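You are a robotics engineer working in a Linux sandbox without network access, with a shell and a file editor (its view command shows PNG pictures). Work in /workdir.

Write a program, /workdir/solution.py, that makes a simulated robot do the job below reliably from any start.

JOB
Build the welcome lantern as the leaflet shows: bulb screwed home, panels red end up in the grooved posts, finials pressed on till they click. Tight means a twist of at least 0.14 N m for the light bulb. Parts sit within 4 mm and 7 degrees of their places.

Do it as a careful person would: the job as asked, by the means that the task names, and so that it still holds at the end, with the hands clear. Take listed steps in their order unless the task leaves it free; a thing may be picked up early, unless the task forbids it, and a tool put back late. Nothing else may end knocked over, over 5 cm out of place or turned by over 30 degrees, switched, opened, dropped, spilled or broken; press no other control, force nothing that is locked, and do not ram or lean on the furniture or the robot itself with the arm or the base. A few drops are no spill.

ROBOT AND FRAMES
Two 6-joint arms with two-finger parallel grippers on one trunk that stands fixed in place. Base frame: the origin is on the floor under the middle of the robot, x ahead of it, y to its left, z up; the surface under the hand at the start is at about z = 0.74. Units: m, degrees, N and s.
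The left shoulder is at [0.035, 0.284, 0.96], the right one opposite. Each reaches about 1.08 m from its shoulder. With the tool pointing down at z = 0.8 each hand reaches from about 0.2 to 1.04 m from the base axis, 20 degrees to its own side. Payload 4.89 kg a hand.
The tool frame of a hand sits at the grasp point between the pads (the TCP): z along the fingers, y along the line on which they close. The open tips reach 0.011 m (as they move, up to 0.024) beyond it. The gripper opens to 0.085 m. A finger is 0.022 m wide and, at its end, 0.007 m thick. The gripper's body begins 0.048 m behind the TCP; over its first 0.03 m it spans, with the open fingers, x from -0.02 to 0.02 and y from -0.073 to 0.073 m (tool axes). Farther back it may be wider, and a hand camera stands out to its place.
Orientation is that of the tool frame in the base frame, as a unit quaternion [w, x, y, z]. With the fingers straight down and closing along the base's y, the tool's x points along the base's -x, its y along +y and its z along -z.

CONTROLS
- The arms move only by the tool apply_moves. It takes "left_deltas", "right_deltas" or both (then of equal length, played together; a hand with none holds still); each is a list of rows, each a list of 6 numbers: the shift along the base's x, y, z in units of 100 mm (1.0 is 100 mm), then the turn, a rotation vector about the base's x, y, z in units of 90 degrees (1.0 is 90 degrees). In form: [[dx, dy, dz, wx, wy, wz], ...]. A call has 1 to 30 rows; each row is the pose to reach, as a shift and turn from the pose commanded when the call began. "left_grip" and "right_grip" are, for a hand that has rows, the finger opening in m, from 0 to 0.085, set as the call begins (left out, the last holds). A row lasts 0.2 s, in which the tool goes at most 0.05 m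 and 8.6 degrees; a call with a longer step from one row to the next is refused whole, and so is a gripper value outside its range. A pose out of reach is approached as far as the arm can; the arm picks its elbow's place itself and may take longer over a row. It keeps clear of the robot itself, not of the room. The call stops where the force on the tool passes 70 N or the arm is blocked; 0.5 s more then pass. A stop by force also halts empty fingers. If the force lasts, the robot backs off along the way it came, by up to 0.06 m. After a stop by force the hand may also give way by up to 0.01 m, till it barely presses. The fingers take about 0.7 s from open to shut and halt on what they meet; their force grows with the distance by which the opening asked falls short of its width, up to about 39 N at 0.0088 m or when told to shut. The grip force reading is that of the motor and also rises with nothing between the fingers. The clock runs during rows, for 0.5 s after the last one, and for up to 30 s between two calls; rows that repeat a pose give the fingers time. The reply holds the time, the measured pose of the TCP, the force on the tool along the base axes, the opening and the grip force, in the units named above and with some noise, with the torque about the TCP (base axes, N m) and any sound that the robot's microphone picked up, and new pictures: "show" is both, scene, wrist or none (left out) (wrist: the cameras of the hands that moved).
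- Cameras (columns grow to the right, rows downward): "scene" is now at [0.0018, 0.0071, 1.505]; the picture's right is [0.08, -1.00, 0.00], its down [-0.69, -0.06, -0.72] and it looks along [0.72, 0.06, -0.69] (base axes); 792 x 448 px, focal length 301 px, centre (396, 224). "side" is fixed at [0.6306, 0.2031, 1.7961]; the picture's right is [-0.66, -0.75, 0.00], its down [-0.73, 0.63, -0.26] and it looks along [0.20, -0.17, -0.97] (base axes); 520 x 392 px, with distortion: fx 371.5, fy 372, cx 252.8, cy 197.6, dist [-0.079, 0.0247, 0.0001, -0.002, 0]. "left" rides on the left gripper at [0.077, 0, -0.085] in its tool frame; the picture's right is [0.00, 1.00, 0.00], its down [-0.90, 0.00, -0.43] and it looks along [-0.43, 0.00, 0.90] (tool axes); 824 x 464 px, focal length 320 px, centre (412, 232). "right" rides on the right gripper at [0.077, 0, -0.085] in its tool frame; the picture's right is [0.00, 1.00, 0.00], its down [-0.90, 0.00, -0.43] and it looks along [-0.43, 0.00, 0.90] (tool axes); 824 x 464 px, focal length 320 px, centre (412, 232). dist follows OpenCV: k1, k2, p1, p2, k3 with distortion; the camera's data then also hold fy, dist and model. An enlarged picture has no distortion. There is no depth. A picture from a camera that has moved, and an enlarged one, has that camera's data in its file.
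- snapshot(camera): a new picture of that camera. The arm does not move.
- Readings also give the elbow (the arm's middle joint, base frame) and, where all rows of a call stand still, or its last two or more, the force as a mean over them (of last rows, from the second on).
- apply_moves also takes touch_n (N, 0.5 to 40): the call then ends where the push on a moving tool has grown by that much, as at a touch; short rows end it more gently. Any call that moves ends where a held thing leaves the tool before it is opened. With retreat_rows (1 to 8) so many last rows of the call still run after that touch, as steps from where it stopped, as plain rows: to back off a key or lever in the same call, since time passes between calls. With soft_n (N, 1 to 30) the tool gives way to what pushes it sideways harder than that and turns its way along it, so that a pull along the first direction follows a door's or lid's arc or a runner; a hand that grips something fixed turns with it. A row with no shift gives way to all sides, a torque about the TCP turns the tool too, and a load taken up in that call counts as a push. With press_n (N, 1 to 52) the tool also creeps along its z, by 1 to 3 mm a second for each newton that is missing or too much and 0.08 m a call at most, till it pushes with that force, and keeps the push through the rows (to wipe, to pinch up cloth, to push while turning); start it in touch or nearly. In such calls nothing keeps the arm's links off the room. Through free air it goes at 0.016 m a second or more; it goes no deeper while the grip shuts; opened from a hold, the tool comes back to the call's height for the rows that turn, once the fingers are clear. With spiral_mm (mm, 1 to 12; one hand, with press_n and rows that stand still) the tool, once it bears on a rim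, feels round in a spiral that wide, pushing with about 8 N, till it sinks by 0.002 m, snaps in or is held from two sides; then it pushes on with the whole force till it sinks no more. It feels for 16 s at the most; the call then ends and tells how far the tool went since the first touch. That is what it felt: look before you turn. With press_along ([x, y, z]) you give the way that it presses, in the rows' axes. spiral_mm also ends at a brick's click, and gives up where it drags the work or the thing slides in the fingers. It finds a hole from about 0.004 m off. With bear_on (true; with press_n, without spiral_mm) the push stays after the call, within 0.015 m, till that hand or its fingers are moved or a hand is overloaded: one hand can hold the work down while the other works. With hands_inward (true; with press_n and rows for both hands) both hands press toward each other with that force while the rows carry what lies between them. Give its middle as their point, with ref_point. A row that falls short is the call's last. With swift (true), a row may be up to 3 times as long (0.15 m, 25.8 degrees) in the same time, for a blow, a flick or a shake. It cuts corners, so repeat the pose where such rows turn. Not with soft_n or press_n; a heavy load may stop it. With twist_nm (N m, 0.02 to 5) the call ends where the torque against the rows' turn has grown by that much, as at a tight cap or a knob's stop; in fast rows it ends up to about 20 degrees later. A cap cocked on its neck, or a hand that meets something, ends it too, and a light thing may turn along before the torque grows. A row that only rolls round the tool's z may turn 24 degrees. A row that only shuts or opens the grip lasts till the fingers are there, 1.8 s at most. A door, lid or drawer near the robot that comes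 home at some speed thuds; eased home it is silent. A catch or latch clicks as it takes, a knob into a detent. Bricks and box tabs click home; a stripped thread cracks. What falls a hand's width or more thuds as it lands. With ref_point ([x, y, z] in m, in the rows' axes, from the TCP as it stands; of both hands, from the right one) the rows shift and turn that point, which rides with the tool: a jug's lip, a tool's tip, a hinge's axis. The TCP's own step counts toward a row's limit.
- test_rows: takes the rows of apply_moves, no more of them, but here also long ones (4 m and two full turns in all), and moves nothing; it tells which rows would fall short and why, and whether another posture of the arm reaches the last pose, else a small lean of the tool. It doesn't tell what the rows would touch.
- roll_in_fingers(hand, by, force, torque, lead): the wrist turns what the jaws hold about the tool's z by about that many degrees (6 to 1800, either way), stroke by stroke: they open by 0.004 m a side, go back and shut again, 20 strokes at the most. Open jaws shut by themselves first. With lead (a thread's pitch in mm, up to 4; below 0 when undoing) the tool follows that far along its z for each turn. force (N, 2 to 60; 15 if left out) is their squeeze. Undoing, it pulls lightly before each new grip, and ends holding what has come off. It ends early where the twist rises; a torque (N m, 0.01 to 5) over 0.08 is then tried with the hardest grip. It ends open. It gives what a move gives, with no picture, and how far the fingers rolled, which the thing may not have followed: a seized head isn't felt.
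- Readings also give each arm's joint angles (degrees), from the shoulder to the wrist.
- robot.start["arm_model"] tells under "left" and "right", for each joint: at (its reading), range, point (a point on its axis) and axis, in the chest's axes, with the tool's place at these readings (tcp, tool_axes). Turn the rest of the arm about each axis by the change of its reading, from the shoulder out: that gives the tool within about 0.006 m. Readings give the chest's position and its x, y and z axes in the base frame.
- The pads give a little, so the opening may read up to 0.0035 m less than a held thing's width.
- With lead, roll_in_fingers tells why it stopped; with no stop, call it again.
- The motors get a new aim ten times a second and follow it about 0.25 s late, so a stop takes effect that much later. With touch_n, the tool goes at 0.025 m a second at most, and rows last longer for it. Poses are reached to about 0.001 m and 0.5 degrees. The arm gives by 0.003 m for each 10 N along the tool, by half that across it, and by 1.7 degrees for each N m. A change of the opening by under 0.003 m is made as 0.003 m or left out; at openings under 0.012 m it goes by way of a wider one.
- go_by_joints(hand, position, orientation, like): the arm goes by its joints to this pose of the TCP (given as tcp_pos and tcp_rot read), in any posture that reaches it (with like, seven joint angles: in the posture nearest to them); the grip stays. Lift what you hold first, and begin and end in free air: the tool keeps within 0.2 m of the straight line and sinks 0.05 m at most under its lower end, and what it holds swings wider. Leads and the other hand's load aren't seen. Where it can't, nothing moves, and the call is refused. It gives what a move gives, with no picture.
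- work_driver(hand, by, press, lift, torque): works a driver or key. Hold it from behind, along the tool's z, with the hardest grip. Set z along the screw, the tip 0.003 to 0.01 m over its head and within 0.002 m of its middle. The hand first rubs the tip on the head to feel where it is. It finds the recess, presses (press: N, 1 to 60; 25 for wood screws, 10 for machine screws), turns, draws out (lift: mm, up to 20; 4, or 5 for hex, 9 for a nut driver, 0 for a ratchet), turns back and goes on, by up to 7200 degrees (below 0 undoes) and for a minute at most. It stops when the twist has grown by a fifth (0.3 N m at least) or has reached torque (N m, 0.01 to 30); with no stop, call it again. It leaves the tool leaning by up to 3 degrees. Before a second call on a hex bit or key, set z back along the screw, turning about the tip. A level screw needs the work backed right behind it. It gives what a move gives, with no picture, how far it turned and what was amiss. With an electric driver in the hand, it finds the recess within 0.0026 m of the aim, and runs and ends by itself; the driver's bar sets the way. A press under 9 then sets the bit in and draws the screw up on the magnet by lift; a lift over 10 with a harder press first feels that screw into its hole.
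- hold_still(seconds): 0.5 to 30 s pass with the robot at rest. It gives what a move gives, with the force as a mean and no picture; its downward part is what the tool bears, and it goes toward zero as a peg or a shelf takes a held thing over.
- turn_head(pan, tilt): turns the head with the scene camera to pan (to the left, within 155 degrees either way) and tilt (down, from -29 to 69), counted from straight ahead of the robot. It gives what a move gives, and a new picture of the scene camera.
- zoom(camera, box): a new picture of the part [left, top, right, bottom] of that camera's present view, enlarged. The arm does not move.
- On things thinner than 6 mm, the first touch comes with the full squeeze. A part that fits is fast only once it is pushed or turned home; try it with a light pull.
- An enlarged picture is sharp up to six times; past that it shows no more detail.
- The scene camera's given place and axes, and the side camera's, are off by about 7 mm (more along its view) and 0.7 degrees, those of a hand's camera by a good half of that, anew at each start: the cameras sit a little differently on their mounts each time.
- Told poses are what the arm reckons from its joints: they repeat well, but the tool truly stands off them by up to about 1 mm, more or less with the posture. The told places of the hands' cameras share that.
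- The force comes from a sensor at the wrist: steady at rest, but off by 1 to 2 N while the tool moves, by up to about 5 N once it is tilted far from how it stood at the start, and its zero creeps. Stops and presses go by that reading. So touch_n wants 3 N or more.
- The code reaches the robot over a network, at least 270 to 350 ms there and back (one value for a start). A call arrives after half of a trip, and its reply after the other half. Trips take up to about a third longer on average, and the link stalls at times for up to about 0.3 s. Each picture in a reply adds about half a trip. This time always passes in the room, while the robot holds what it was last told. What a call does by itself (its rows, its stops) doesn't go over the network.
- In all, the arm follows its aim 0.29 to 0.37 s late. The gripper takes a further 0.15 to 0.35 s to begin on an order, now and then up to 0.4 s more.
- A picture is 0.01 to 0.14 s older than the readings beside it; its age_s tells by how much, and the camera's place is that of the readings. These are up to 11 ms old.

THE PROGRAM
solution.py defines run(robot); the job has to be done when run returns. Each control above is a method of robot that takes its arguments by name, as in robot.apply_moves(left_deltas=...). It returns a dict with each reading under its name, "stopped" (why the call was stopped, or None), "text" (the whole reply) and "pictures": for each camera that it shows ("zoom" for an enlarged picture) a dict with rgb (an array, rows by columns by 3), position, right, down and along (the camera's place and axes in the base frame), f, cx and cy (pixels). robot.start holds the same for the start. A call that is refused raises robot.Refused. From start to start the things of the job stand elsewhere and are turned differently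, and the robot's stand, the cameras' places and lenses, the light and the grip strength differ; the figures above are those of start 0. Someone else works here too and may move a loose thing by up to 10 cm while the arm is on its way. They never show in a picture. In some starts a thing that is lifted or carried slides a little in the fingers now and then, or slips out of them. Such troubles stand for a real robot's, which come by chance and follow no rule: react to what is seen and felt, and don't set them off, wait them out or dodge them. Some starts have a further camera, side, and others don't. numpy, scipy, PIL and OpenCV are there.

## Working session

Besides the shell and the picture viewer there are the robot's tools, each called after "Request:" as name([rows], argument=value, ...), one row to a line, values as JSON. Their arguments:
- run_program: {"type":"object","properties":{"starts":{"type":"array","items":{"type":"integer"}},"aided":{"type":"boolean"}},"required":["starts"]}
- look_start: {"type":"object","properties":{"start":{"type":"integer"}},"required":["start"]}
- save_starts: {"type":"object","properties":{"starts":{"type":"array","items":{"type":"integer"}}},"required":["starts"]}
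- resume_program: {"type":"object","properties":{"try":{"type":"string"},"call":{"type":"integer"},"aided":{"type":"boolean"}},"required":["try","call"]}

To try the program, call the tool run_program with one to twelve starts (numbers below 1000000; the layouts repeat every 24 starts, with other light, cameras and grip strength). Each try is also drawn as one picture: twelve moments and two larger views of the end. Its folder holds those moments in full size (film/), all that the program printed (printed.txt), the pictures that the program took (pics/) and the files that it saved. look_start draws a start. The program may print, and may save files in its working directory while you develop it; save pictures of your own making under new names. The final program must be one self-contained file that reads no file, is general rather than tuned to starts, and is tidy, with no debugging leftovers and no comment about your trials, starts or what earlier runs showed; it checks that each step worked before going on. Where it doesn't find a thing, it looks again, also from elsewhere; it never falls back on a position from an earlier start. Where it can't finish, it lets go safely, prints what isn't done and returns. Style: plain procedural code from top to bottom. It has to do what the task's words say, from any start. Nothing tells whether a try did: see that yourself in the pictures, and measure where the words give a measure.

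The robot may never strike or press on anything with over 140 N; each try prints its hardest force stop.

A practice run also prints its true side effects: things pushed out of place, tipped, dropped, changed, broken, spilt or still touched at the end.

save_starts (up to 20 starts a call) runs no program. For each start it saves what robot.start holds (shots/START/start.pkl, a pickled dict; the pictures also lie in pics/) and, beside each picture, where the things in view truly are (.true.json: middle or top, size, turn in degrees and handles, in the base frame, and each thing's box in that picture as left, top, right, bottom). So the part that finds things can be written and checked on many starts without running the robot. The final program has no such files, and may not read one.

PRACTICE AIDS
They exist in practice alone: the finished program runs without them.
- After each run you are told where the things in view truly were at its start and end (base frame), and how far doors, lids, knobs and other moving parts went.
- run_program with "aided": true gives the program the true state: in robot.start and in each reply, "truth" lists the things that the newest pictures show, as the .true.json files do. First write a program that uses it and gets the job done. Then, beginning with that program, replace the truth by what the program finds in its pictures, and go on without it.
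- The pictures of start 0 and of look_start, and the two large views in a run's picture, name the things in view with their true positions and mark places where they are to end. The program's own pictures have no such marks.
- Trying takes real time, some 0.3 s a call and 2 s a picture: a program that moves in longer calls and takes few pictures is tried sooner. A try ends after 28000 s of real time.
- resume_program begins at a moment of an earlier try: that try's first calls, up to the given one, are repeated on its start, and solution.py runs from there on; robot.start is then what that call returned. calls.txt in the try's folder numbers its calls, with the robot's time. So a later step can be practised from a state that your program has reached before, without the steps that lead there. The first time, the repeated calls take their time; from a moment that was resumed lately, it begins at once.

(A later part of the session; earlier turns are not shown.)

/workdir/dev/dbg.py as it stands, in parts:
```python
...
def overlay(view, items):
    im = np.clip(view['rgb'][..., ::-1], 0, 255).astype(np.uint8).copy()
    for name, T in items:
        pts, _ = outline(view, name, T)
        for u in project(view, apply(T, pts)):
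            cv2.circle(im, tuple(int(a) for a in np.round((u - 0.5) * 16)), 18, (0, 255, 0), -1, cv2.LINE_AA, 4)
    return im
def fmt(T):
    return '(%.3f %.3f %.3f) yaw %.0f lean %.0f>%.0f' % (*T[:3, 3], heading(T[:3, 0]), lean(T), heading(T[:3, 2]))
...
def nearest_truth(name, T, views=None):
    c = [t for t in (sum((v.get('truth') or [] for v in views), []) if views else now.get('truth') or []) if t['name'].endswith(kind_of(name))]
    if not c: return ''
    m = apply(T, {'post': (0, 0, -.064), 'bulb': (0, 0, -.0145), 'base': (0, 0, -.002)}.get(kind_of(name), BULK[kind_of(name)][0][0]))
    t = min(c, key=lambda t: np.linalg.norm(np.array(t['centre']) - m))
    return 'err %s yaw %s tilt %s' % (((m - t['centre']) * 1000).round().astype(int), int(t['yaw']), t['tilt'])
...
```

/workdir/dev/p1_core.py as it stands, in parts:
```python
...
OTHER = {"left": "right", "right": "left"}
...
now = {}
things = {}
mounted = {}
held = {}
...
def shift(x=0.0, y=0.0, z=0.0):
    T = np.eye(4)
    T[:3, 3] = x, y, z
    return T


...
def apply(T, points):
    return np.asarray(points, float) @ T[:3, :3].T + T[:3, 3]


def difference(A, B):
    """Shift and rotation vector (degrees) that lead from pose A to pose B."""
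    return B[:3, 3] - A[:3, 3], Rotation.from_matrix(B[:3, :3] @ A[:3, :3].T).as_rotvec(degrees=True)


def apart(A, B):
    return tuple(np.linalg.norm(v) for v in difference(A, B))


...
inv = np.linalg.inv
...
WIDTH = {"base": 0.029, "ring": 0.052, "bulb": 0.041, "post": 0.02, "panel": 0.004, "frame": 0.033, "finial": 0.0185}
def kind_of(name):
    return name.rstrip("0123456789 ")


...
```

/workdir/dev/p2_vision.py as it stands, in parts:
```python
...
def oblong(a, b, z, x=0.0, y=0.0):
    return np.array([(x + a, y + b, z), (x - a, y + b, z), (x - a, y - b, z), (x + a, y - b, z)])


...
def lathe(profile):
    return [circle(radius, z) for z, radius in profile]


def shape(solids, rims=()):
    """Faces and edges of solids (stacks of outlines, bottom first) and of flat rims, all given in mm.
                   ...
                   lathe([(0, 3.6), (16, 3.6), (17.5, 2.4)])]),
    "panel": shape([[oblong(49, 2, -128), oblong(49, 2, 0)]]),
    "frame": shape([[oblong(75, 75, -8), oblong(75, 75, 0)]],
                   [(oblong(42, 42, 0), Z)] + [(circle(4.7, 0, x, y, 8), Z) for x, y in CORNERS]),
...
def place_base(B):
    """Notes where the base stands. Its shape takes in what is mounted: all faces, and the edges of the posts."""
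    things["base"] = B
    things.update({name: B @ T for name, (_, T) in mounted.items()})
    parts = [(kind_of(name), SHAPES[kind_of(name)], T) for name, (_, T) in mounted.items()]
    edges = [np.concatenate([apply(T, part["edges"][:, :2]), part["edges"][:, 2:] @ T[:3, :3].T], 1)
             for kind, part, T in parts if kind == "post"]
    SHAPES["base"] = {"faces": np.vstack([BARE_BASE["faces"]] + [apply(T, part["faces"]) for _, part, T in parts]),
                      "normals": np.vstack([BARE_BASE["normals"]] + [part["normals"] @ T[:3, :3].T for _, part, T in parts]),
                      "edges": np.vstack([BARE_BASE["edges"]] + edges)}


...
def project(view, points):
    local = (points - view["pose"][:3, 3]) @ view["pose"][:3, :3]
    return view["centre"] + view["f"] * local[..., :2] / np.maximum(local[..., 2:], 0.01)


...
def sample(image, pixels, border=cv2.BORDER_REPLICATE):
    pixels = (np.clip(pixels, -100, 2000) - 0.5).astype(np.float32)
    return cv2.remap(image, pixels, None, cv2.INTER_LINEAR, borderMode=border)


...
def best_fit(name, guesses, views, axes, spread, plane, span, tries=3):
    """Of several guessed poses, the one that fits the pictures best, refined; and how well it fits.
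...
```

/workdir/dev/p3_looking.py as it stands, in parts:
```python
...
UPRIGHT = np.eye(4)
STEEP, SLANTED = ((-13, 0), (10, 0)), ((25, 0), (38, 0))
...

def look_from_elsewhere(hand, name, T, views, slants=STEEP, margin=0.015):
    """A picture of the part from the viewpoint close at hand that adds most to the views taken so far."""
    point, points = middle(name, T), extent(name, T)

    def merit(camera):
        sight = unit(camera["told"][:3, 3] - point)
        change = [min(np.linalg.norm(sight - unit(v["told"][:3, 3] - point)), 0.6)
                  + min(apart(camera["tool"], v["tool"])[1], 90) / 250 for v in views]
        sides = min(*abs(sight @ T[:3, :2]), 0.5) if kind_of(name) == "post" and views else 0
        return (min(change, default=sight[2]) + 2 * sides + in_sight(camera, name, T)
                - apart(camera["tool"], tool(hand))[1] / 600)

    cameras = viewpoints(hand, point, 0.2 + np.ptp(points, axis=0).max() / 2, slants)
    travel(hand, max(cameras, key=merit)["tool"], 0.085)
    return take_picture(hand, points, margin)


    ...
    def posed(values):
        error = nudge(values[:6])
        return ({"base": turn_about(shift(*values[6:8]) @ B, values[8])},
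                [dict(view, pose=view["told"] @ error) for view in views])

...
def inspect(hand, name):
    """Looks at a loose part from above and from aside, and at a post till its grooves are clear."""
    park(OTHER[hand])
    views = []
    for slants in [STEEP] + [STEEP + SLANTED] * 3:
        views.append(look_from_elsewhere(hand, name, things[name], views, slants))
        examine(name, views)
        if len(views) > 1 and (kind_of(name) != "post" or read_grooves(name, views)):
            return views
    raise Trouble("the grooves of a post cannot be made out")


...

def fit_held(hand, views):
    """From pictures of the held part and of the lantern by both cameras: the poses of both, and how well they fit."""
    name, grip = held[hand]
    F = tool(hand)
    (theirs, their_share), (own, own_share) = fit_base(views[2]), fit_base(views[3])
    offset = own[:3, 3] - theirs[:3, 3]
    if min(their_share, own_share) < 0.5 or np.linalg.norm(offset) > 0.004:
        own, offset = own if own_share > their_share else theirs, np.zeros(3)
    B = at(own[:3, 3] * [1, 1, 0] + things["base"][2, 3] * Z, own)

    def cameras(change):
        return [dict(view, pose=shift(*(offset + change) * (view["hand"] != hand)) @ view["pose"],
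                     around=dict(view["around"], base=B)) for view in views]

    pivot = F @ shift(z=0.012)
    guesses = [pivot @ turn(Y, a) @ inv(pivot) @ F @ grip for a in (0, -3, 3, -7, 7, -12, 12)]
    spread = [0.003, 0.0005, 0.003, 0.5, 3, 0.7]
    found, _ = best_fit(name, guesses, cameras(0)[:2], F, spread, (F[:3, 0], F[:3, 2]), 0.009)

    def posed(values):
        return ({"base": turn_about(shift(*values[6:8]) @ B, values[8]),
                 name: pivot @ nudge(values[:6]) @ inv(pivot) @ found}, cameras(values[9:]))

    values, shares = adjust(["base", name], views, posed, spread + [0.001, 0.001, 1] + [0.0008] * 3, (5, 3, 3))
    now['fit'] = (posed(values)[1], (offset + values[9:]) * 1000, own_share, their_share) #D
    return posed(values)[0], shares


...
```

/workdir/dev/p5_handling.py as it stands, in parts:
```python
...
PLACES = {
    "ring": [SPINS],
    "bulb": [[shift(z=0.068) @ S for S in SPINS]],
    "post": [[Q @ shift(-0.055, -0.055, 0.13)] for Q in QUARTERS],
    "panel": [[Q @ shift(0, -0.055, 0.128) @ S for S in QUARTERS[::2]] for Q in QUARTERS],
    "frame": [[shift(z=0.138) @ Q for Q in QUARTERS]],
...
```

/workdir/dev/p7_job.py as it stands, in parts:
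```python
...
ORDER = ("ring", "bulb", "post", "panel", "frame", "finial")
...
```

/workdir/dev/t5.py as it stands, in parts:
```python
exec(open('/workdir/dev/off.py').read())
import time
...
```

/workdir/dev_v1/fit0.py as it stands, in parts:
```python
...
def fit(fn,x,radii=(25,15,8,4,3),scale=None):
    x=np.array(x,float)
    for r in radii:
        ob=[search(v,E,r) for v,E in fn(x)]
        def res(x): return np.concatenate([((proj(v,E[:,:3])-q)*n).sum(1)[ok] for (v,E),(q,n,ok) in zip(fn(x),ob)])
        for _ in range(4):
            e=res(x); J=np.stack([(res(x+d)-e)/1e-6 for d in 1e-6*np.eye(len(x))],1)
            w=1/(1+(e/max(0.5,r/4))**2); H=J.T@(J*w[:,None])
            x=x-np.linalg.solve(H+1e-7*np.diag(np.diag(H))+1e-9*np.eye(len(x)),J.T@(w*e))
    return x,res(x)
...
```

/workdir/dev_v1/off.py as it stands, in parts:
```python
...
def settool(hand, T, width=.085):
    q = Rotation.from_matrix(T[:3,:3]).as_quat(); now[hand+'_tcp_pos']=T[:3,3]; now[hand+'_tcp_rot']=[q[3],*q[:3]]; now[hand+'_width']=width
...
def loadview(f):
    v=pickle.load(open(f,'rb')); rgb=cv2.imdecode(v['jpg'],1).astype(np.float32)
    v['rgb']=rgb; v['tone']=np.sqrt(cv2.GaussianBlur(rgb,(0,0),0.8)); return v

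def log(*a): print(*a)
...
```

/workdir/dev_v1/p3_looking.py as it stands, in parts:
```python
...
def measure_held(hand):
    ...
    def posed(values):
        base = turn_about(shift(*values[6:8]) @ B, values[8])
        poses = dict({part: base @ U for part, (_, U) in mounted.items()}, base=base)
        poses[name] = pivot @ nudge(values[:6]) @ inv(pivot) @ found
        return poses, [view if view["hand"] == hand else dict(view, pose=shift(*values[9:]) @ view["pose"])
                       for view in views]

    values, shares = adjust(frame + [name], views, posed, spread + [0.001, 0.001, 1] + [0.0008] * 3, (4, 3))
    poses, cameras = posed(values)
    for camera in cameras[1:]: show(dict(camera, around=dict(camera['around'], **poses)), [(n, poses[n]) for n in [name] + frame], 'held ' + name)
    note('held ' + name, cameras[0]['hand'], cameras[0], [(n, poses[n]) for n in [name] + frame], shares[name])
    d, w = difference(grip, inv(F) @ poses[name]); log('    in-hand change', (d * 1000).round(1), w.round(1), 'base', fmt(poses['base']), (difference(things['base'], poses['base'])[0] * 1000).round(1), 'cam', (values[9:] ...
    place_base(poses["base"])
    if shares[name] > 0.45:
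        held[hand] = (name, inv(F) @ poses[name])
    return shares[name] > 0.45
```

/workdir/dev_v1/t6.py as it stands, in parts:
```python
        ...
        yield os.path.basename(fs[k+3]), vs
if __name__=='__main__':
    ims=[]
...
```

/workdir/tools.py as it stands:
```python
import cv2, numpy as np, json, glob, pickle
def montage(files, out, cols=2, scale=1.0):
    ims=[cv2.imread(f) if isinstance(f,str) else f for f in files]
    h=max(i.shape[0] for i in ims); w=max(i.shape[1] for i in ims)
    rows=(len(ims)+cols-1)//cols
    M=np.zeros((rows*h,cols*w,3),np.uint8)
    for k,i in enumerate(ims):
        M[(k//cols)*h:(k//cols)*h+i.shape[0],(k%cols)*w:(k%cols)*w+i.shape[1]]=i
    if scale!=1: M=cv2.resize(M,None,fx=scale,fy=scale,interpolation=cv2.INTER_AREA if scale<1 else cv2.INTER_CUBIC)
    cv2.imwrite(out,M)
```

```bash
cd /workdir && grep -v 'as much as was asked' runs/018_start4/log.txt | cut -c1-170 | sed -n '/calibrated right/,$p' | head -90
```

```text
calibrated right 6 [-0.0003, 0.0019, 0.0045, -0.2125, -0.1875, -0.1715, 0.0016, -0.0001, -0.4831] {'base': np.float64(0.8493484780312976)}
  found leaflet (1.064 0.006 0.740) yaw 2 lean 29>2 merit 0.53 
  edge share base 0.8
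  found base (0.814 -0.091 0.770) yaw -163 lean 0>0 merit 0.88 err [ 1 -2  0] yaw -73 tilt 0
  edge share frame 0.72
  found frame (0.671 0.142 0.762) yaw 86 lean 0>0 merit 0.88 err [-1  0  0] yaw -95 tilt 0
  edge share panel rack 0.68
  found panel rack (0.916 -0.378 0.740) yaw -23 lean 0>0 merit 0.73 
  seat panel (0.925 -0.355 0.873) yaw -23 lean 0>0 err [ 1 -1  0] yaw -22 tilt 2
  seat panel (0.906 -0.401 0.873) yaw -23 lean 0>0 err [ 1 -1  0] yaw -22 tilt 2
  seat panel (0.944 -0.309 0.873) yaw -23 lean 0>0 err [ 1 -1  0] yaw -22 tilt 2
  seat panel (0.887 -0.447 0.873) yaw -23 lean 0>0 err [-1 -6  0] yaw -22 tilt 2
  edge share post rack 0.64
  found post rack (0.863 0.185 0.740) yaw -179 lean 0>0 merit 0.72 
  seat post (0.864 0.135 0.892) yaw -179 lean 0>0 err [ 1 -1  0] yaw 90 tilt 0
  seat post (0.861 0.285 0.892) yaw -179 lean 0>0 err [-1 -1  0] yaw -90 tilt 0
  seat post (0.863 0.185 0.892) yaw -179 lean 0>0 err [ 1 -1  0] yaw -90 tilt 0
  seat post (0.862 0.235 0.892) yaw -179 lean 0>0 err [ 0 -1  0] yaw 0 tilt 0
  found ring (0.678 -0.298 0.740) yaw 144 lean 0>0 merit 0.85 err [ 2 -3  0] yaw 33 tilt 0
  found finial 1 (0.741 -0.224 0.748) yaw -55 lean 84>-55 merit 0.84 err [ 3 -3  1] yaw -61 tilt 84
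  found finial 2 (0.689 -0.235 0.740) yaw 169 lean 0>0 merit 0.83 err [-1  1  0] yaw -91 tilt 0
  found finial 3 (0.677 -0.080 0.748) yaw 136 lean 84>136 merit 0.82 err [ 3 -2  1] yaw -42 tilt 84
  found finial 4 (0.633 -0.448 0.740) yaw 42 lean 0>0 merit 0.78 err [1 0 3] yaw 174 tilt 84
  found bulb (0.977 0.131 0.760) yaw -168 lean 72>-168 merit 0.67 err [10  2  0] yaw -16 tilt 72
===== base 124.4
  7 t 138 examine finial 3 right (0.675 -0.078 0.748) yaw 138 lean 84>138 share 0.88 err [ 1 -1  1] yaw -42 tilt 84
  8 t 144 examine finial 3 right (0.675 -0.078 0.748) yaw 99 lean 84>138 share 0.76 err [ 0 -1  1] yaw -42 tilt 84
  9 t 148 examine finial 3 right (0.675 -0.078 0.748) yaw 105 lean 83>138 share 0.47 err [ 1 -1  1] yaw -42 tilt 84
   grip finial 3 right (0.665 -0.068 0.768) yaw -42 lean 8>-42 [0.     0.5208]
   closed on finial 3 0.0187 40.2 [0.5 0.1 0.6] off [ 0.0004  0.0002 -0.    ]
   set down finial 3 (0.752 -0.359 0.748) yaw 149 lean 84>-175 left 0.0002
 10 t 178 examine base right (0.814 -0.090 0.770) yaw 107 lean 0>0 share 0.96 err [ 1 -1  0] yaw -73 tilt 0
 11 t 182 examine base right (0.814 -0.090 0.770) yaw 107 lean 0>-82 share 0.84 err [ 1 -1  0] yaw -73 tilt 0
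 12 t 186 examine base right (0.814 -0.090 0.770) yaw 107 lean 0>-97 share 0.87 err [ 1 -1  0] yaw -73 tilt 0
   grip base right (0.814 -0.090 0.799) yaw 30 lean 0>-150 [0.0001 0.    ]
   closed on base 0.0259 39.3 [-0.4  1.1  0.2] off [-0.0001 -0.0002 -0.0001]
      > apply_moves 202.3 stopped in row 7 (right hand): the held thing left the tool; the commanded pose is now the measured one []
SLIP base at (0.733 -0.066 0.817) yaw 106 lean 0>173 after 3.8 s
TROUBLE base the base slipped out of the fingers
===== search 208.3
  edge share base 0.78
  found base (0.777 -0.079 0.770) yaw -74 lean 0>0 merit 0.88 err [ 0 -1  0] yaw -74 tilt 0
  found ring (0.676 -0.294 0.740) yaw 77 lean 0>0 merit 0.85 err [0 1 0] yaw 33 tilt 0
  found finial 1 (0.753 -0.244 0.748) yaw 117 lean 84>117 merit 0.82 err [ 2 -2  1] yaw -61 tilt 84
  found finial 2 (0.731 -0.359 0.748) yaw 15 lean 84>15 merit 0.82 err [ 3 -1  1] yaw 71 tilt 81
  found finial 3 (0.690 -0.237 0.740) yaw -48 lean 0>0 merit 0.81 err [ 0 -1  0] yaw -91 tilt 0
  found finial 4 (0.632 -0.447 0.740) yaw 45 lean 0>0 merit 0.79 err [0 1 3] yaw 174 tilt 84
  found bulb (0.978 0.133 0.760) yaw -169 lean 72>-169 merit 0.69 err [10  3  0] yaw -16 tilt 72
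===== base 251.1
 19 t 265 examine base right (0.778 -0.079 0.770) yaw -75 lean 0>0 share 0.96 err [ 1 -1  0] yaw -74 tilt 0
 20 t 270 examine base right (0.778 -0.079 0.770) yaw -75 lean 0>-23 share 0.82 err [ 1 -1  0] yaw -74 tilt 0
 21 t 274 examine base right (0.778 -0.079 0.770) yaw -75 lean 0>-35 share 0.91 err [ 1 -1  0] yaw -74 tilt 0
   grip base right (0.778 -0.079 0.799) yaw 0 lean 0>180 [0.0001 0.    ]
   closed on base 0.0257 40.1 [-0.6 -2.4  0.1] off [0.0004 0.     0.0002]
   set down base (0.710 -0.060 0.770) yaw -74 lean 0>0 left 0.0011
 22 t 300 base again right (0.710 -0.060 0.770) yaw -67 lean 0>0 share 0.94 err [ 1 -1  0] yaw -67 tilt 0
===== ring 300.5
 23 t 305 examine ring right (0.677 -0.295 0.740) yaw 77 lean 0>0 share 0.73 err [1 0 0] yaw 33 tilt 0
 24 t 309 examine ring right (0.677 -0.295 0.740) yaw 77 lean 0>149 share 0.76 err [1 0 0] yaw 33 tilt 0
 25 t 313 examine ring right (0.677 -0.295 0.740) yaw 77 lean 0>109 share 0.73 err [1 0 0] yaw 33 tilt 0
   grip ring right (0.677 -0.295 0.763) yaw -45 lean 0>135 [0.0002 0.    ]
   closed on ring 0.0468 39.6 [-0.5 -0.7  0.2] off [0.0006 0.0002 0.0007]
 29 t 337 held ring left (0.710 -0.060 0.809) yaw 142 lean 0>33 share 0.88 err [ 1 -1  0] yaw 98 tilt 0
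    in-hand [ 0.1  0.1 -0.3] [-0.   0.   0.2] base [-0.  -0.4] cam [ 1.9 -0.   0.9] share 0.83
   lowered ring left 0.0007 [-0.1 -1.3  0.9] side [-0.6 -0.   0.7]
 30 t 354 seated ring left (0.707 -0.060 0.770) yaw 143 lean 0>147 share 0.93 err [-2  0  0] yaw 98 tilt 0
 31 t 354 seated ring right (0.710 -0.061 0.771) yaw 143 lean 0>-162 share 0.89 err [ 1 -1  1] yaw 98 tilt 0
===== bulb 354.1
TROUBLE bulb there is no place to look from
===== bulb 366.6
TROUBLE bulb there is no place to look from
===== bulb 366.6
TROUBLE bulb there is no place to look from
===== bulb 366.6
TROUBLE bulb there is no place to look from
===== bulb 366.6
TROUBLE bulb there is no place to look from
===== bulb 366.6
TROUBLE bulb there is no place to look from
===== bulb 366.6
TROUBLE bulb there is no place to look from
```

```bash
cd /workdir && python3 -c "
from tools import *
import glob
fs=[glob.glob('runs/018_start3/o%03d_*.jpg'%k)[0] for k in (83,84,85,86,89,93)]
montage(fs,'pics/m.png',2,0.9)"
```

```text
(no output)
```

View /workdir/pics/m.png

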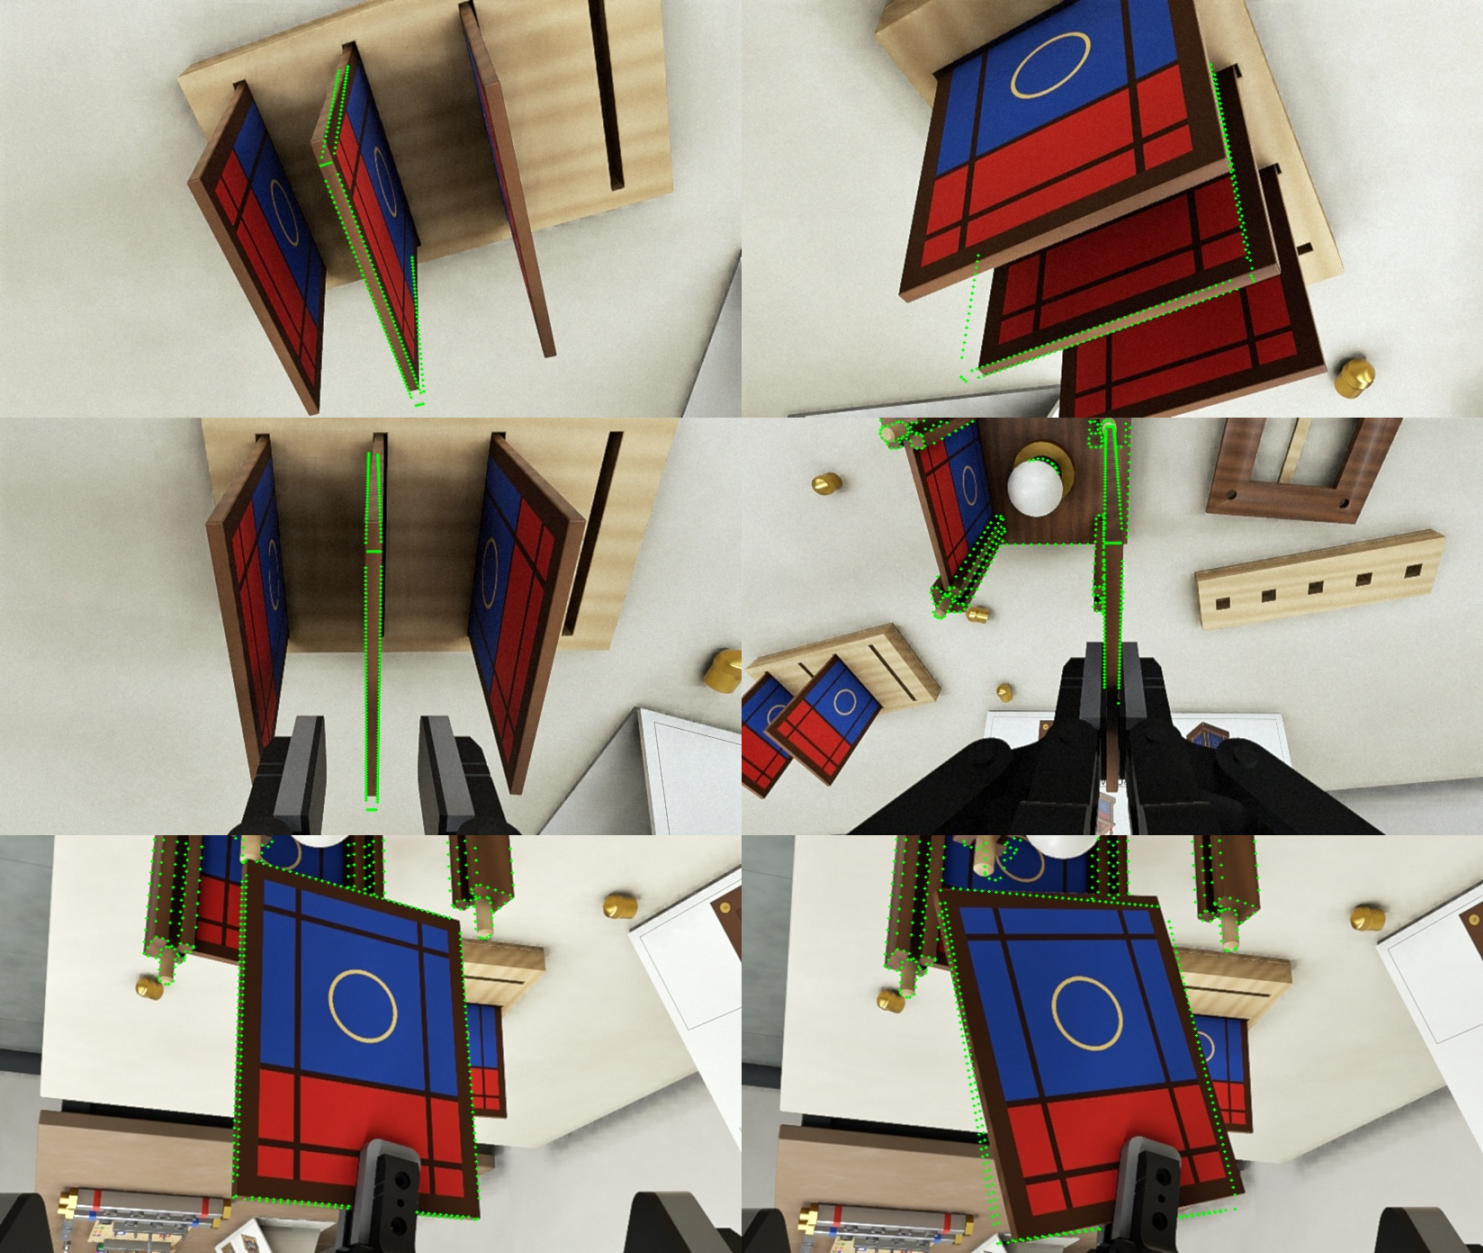

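```bash
cd /workdir && python3 -c "
from tools import *
import glob
fs=[glob.glob('runs/018_start1/o%03d_*.jpg'%k)[0] for k in (142,139,140,141,144,145)]
montage(fs,'pics/m.png',2,0.9)"
```

```text
(no output)
```

View /workdir/pics/m.png

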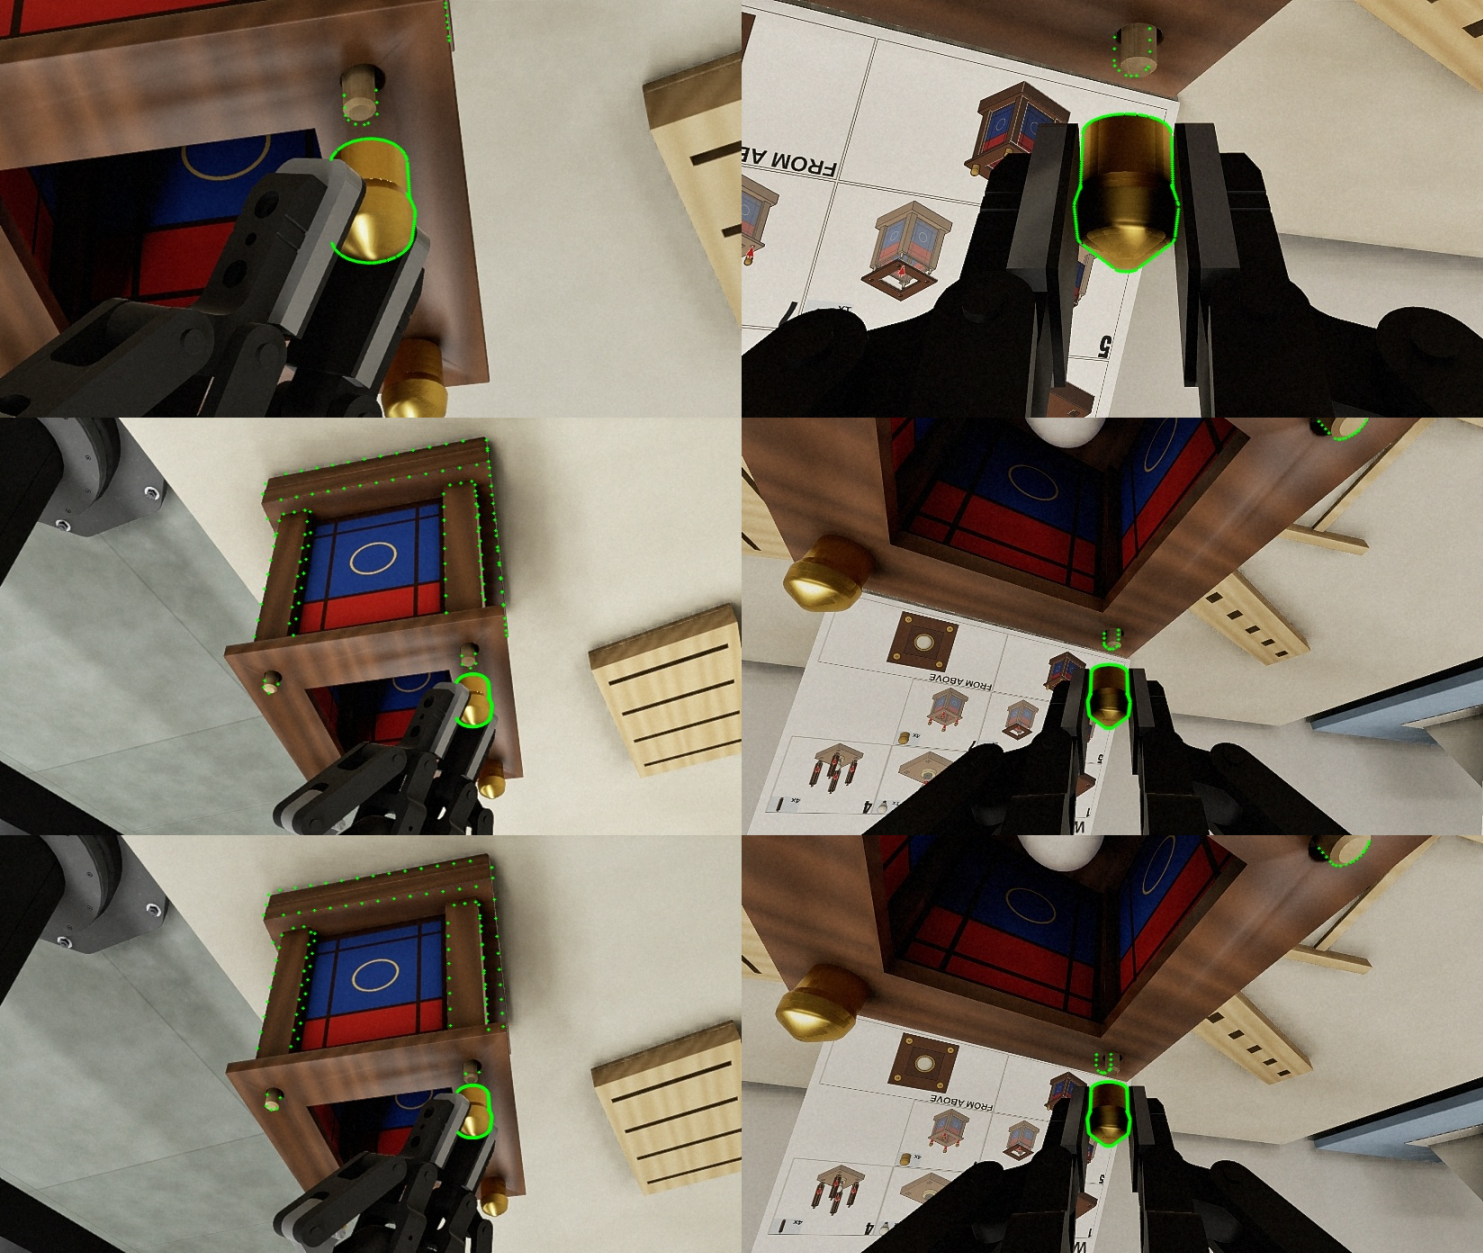

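```bash
cd /workdir && cat > dev/t8.py <<'E'
exec(open('/workdir/dev/off.py').read())
ims=[]
for f in ('runs/018_start1/v079_*.pkl','runs/018_start1/v088_*.pkl'):
    v=loadview(glob.glob(f)[0])
    name=[n for n in v['held'].values()][0][0]
    T=v['around'][name]
    s=np.sign(apply(inv(T),v['pose'][:3,3])[1])
    xs=np.arange(-55,55,0.2); zs=np.arange(5,-135,-0.2)
    P=np.stack([*np.meshgrid(xs,zs)],-1); P=np.stack([P[...,0],0*P[...,0]+2*s,P[...,1]],-1)/1000
    im=sample(v['rgb'],project(v,apply(T,P)))
    ims.append(im[...,::-1].astype(np.uint8))
    def edges(line,coord):
        g=np.linalg.norm(np.gradient(cv2.GaussianBlur(line[None],(0,0),2)[0],axis=0),axis=1)
        return [round(coord[i],1) for i in range(1,len(g)-1) if g[i]>g[i-1] and g[i]>=g[i+1] and g[i]>2]
    print('x',edges(im[330:360].mean(0),xs)); print('x',edges(im[180:200].mean(0),xs)); print('z',edges(im[:,150:165].mean(1),zs))
montage(ims,'pics/m.png',2,0.8)
E
python3 dev/t8.py
```

```text
x [np.float64(-52.4), np.float64(-50.4), np.float64(-49.0), np.float64(-41.8), np.float64(-28.8), np.float64(-26.4), np.float64(-9.6), np.float64(9.4), np.float64(26.4), np.float64(29.0), np.float64(41.6), np.float64(49.0)]
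x [np.float64(-49.0), np.float64(-41.8), np.float64(-29.0), np.float64(-26.4), np.float64(26.4), np.float64(28.8), np.float64(41.6), np.float64(49.0)]
z [np.float64(1.6), np.float64(-0.2), np.float64(-7.6), np.float64(-17.8), np.float64(-20.6), np.float64(-45.0), np.float64(-47.6), np.float64(-108.0), np.float64(-110.6), np.float64(-121.2), np.float64(-128.2)]
x [np.float64(-49.0), np.float64(-42.2), np.float64(-29.2), np.float64(-26.6), np.float64(-10.0), np.float64(9.2), np.float64(26.2), np.float64(28.6), np.float64(41.4), np.float64(49.0), np.float64(50.2), np.float64(52.6)]
x [np.float64(-49.0), np.float64(-42.0), np.float64(-29.0), np.float64(-26.6), np.float64(26.2), np.float64(28.8), np.float64(41.6), np.float64(50.0)]
z [np.float64(0.8), np.float64(-7.4), np.float64(-17.8), np.float64(-20.4), np.float64(-44.8), np.float64(-47.4), np.float64(-107.8), np.float64(-110.4), np.float64(-121.0), np.float64(-128.0)]
```

View /workdir/pics/m.png

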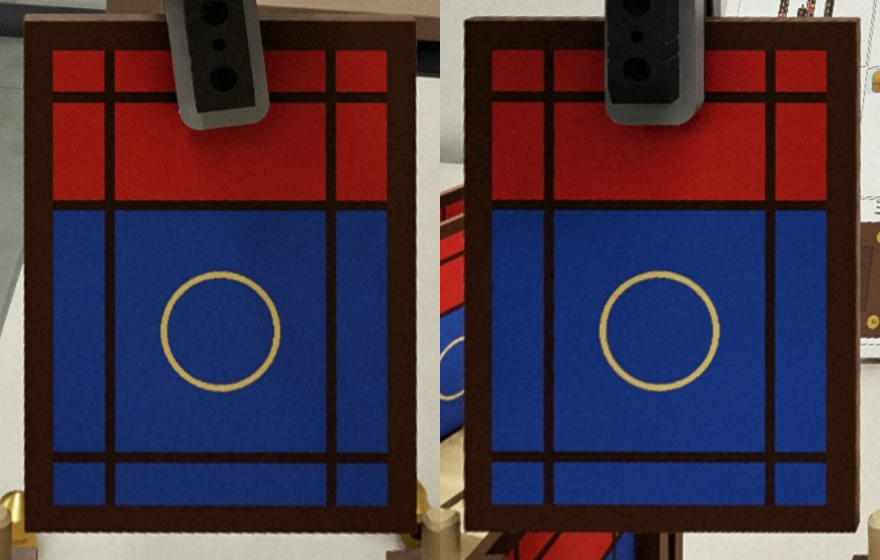

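```bash
cd /workdir && python3 - <<'E'
import re
def sub(f,a,b,n=1):
    s=open(f).read(); assert s.count(a)>=1,(f,a); open(f,'w').write(s.replace(a,b,n))
sub('dev/p2_vision.py','''    "panel": shape([[oblong(49, 2, -128), oblong(49, 2, 0)]]),
''','''    "panel": shape([[oblong(49, 2, -128), oblong(49, 2, 0)]],
                   [(oblong(41.7, half, 2 * side, 0, z)[:, [0, 2, 1]], side * Y)
                    for z, half in ((-26.1, 18.8), (-84.2, 36.8)) for side in (-1, 1)]),
    "pin": shape([lathe([(-8, 3.6), (8, 3.6), (9.5, 2.4)])]),
''')
sub('dev/p2_vision.py','''all faces, and the edges of the posts."""''','''all faces, and edges of posts and frame."""''')
sub('dev/p2_vision.py','''for kind, part, T in parts if kind == "post"]''','''for kind, part, T in parts if kind in ("post", "frame")]''')
sub('dev/p3_looking.py','''for a in (0, -3, 3, -7, 7, -12, 12)]''','''for a in sorted(range(-36, 37, 3), key=abs)]''')
sub('dev/p3_looking.py','''    now['fit'] = (posed(values)[1], (offset + values[9:]) * 1000, own_share, their_share) #D
    return posed(values)[0], shares
''','''    poses, cameras = posed(values)
    now['fit'] = (cameras, (offset + values[9:]) * 1000, own_share, their_share) #D
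    if kind_of(name) == "finial":
        poses["base"] = onto_pin(poses["base"], poses[name], cameras[:2])
    return poses, shares
''')
sub('dev/p3_looking.py','''def fit_held(hand, views):''','''def onto_pin(B, finial, views):
    """The lantern's pose, shifted by as much as the pin under the held finial stands off its place."""
    place = min((B @ poses[0] for poses in PLACES["finial"]), key=lambda T: apart(T, finial)[0])
    views = [dict(view, around={"finial": finial, "frame": B @ mounted["frame"][1]}) for view in views]
    pin, share = best_fit("pin", [place], views, UPRIGHT, (0.0015, 0.0015, 0.0003, 0, 0, 0), (X, Y), 0.002, 1)
    log('    pin', (difference(place, pin)[0] * 1000).round(1), round(share, 2)); now['pin'] = pin #D
    return shift(*difference(place, pin)[0][:2]) @ B if share > 0.4 else B


def fit_held(hand, views):''')
sub('dev/p3_looking.py','''        return (min(change, default=sight[2]) + 2 * sides''','''        return (min(change, default=3 * sight[2]) + 2 * sides''')
sub('dev/p3_looking.py','''def look_from_elsewhere(hand, name, T, views, slants=STEEP, margin=0.015):''','''def look_from_elsewhere(hand, name, T, views, slants=STEEP + SLANTED, margin=0.015):''')
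sub('dev/p3_looking.py','''    for slants in [STEEP] + [STEEP + SLANTED] * 3:
        views.append(look_from_elsewhere(hand, name, things[name], views, slants))
''','''    for _ in range(4):
        views.append(look_from_elsewhere(hand, name, things[name], views))
''')
E
cat > dev/t9.py <<'E'
exec(open('/workdir/dev/off.py').read())
import re
def replay_held(run, k):
    """views k-3..k were saved by measure_held (k = watcher's close view)"""
    vs=[loadview(glob.glob(f'runs/{run}/v{j:03d}_*.pkl')[0]) for j in (k,k-3,k-2,k-1)]
    hand,(name,grip)=list(vs[0]['held'].items())[0]
    held.clear(); held[hand]=(name,grip); settool(hand,vs[1]['tool'],WIDTH[kind_of(name)]); settool(OTHER[hand],vs[0]['tool'])
    B=vs[0]['around']['base']; mounted.clear(); things.clear()
    kind=kind_of(name)
    for kk in ORDER[:ORDER.index(kind)]:
        for slot,poses in enumerate(PLACES[kk]): mounted[kk+(' %d'%(slot+5) if len(PLACES[kk])>1 else '')]=(slot,poses[0])
    place_base(B)
    return hand,name,vs
if __name__=='__main__':
  ims=[]
  for run,k in [a.split(':') for a in sys.argv[1:]]:
    hand,name,vs=replay_held(run,int(k))
    for v in vs:
        v['pose']=v['pose'].copy()
    poses,shares=fit_held(hand,vs)
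    now['truth']=vs[0]['truth']
    print(run,k,name,fmt(poses[name]),{a:round(b,2) for a,b in shares.items()},nearest_truth(name,poses[name]),np.round(now['fit'][1],1),np.round(now['fit'][2:],2))
    for c in now['fit'][0][:2]:
        items=[(name,poses[name])]+([('pin',now['pin'])] if 'finial' in name else [])
        ims.append(overlay(dict(c,around={name:poses[name],**({'frame':poses['base']@mounted['frame'][1]} if 'finial' in name else {})}),items))
  montage(ims,'pics/m.png',4,0.55)
E
python3 dev/t9.py 018_start1:124 018_start1:133 018_start1:142 018_start1:146 018_start1:150 018_start1:163 018_start3:93 018_start3:101
```

```text
    pin [-0.7 -0.4 -0.2] 0.84
018_start1 124 finial 1 (0.647 -0.045 0.931) yaw 21 lean 1>-93 {'base': np.float64(0.67), 'finial 1': np.float64(0.85)} err [0 0 0] yaw -159 tilt 1 [-0.   0.4  0.3] [0.8  0.76]
    pin [-0.5 -0.7  0. ] 0.92
018_start1 133 finial 2 (0.756 -0.061 0.931) yaw 126 lean 1>-90 {'base': np.float64(0.83), 'finial 2': np.float64(0.86)} err [0 1 0] yaw -52 tilt 1 [-0.1  2.1 -0.1] [0.87 0.78]
    pin [-1.2 -0.4 -0.2] 0.92
018_start1 142 finial 3 (0.774 0.045 0.931) yaw 21 lean 0>92 {'base': np.float64(0.75), 'finial 3': np.float64(0.82)} err [1 0 0] yaw -159 tilt 0 [0.5 0.5 0.2] [0.78 0.73]
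    pin [-0.9 -0.4 -0. ] 0.91
018_start1 146 finial 3 (0.773 0.046 0.927) yaw 21 lean 0>101 {'base': np.float64(0.76), 'finial 3': np.float64(0.83)} err [1 0 0] yaw -160 tilt 0 [1.2 1.3 0.3] [0.82 0.71]
    pin [-1.  -0.4  0. ] 0.9
018_start1 150 finial 3 (0.773 0.043 0.926) yaw 19 lean 0>57 {'base': np.float64(0.76), 'finial 3': np.float64(0.82)} err [ 1  1 -1] yaw -162 tilt 0 [1.7 1.6 0.1] [0.81 0.72]
    pin [-0.7 -0.1 -0.3] 0.91
018_start1 163 finial 4 (0.664 0.064 0.931) yaw -84 lean 1>-75 {'base': np.float64(0.77), 'finial 4': np.float64(0.76)} err [0 0 0] yaw -143 tilt 0 [ 1.2  0.2 -0.4] [0.74 0.8 ]
018_start3 93 panel 2 (0.723 0.056 1.040) yaw -9 lean 16>-7 {'base': np.float64(0.72), 'panel 2': np.float64(0.8)} err [-1  1  1] yaw -8 tilt 16 [-0.1 -0.1 -0. ] [0.71 0.71]
018_start3 101 panel 2 (0.736 0.053 1.036) yaw -9 lean 28>-8 {'base': np.float64(0.81), 'panel 2': np.float64(0.77)} err [-1  0  0] yaw -9 tilt 28 [-0. -0.  0.] [0.8  0.79]
```

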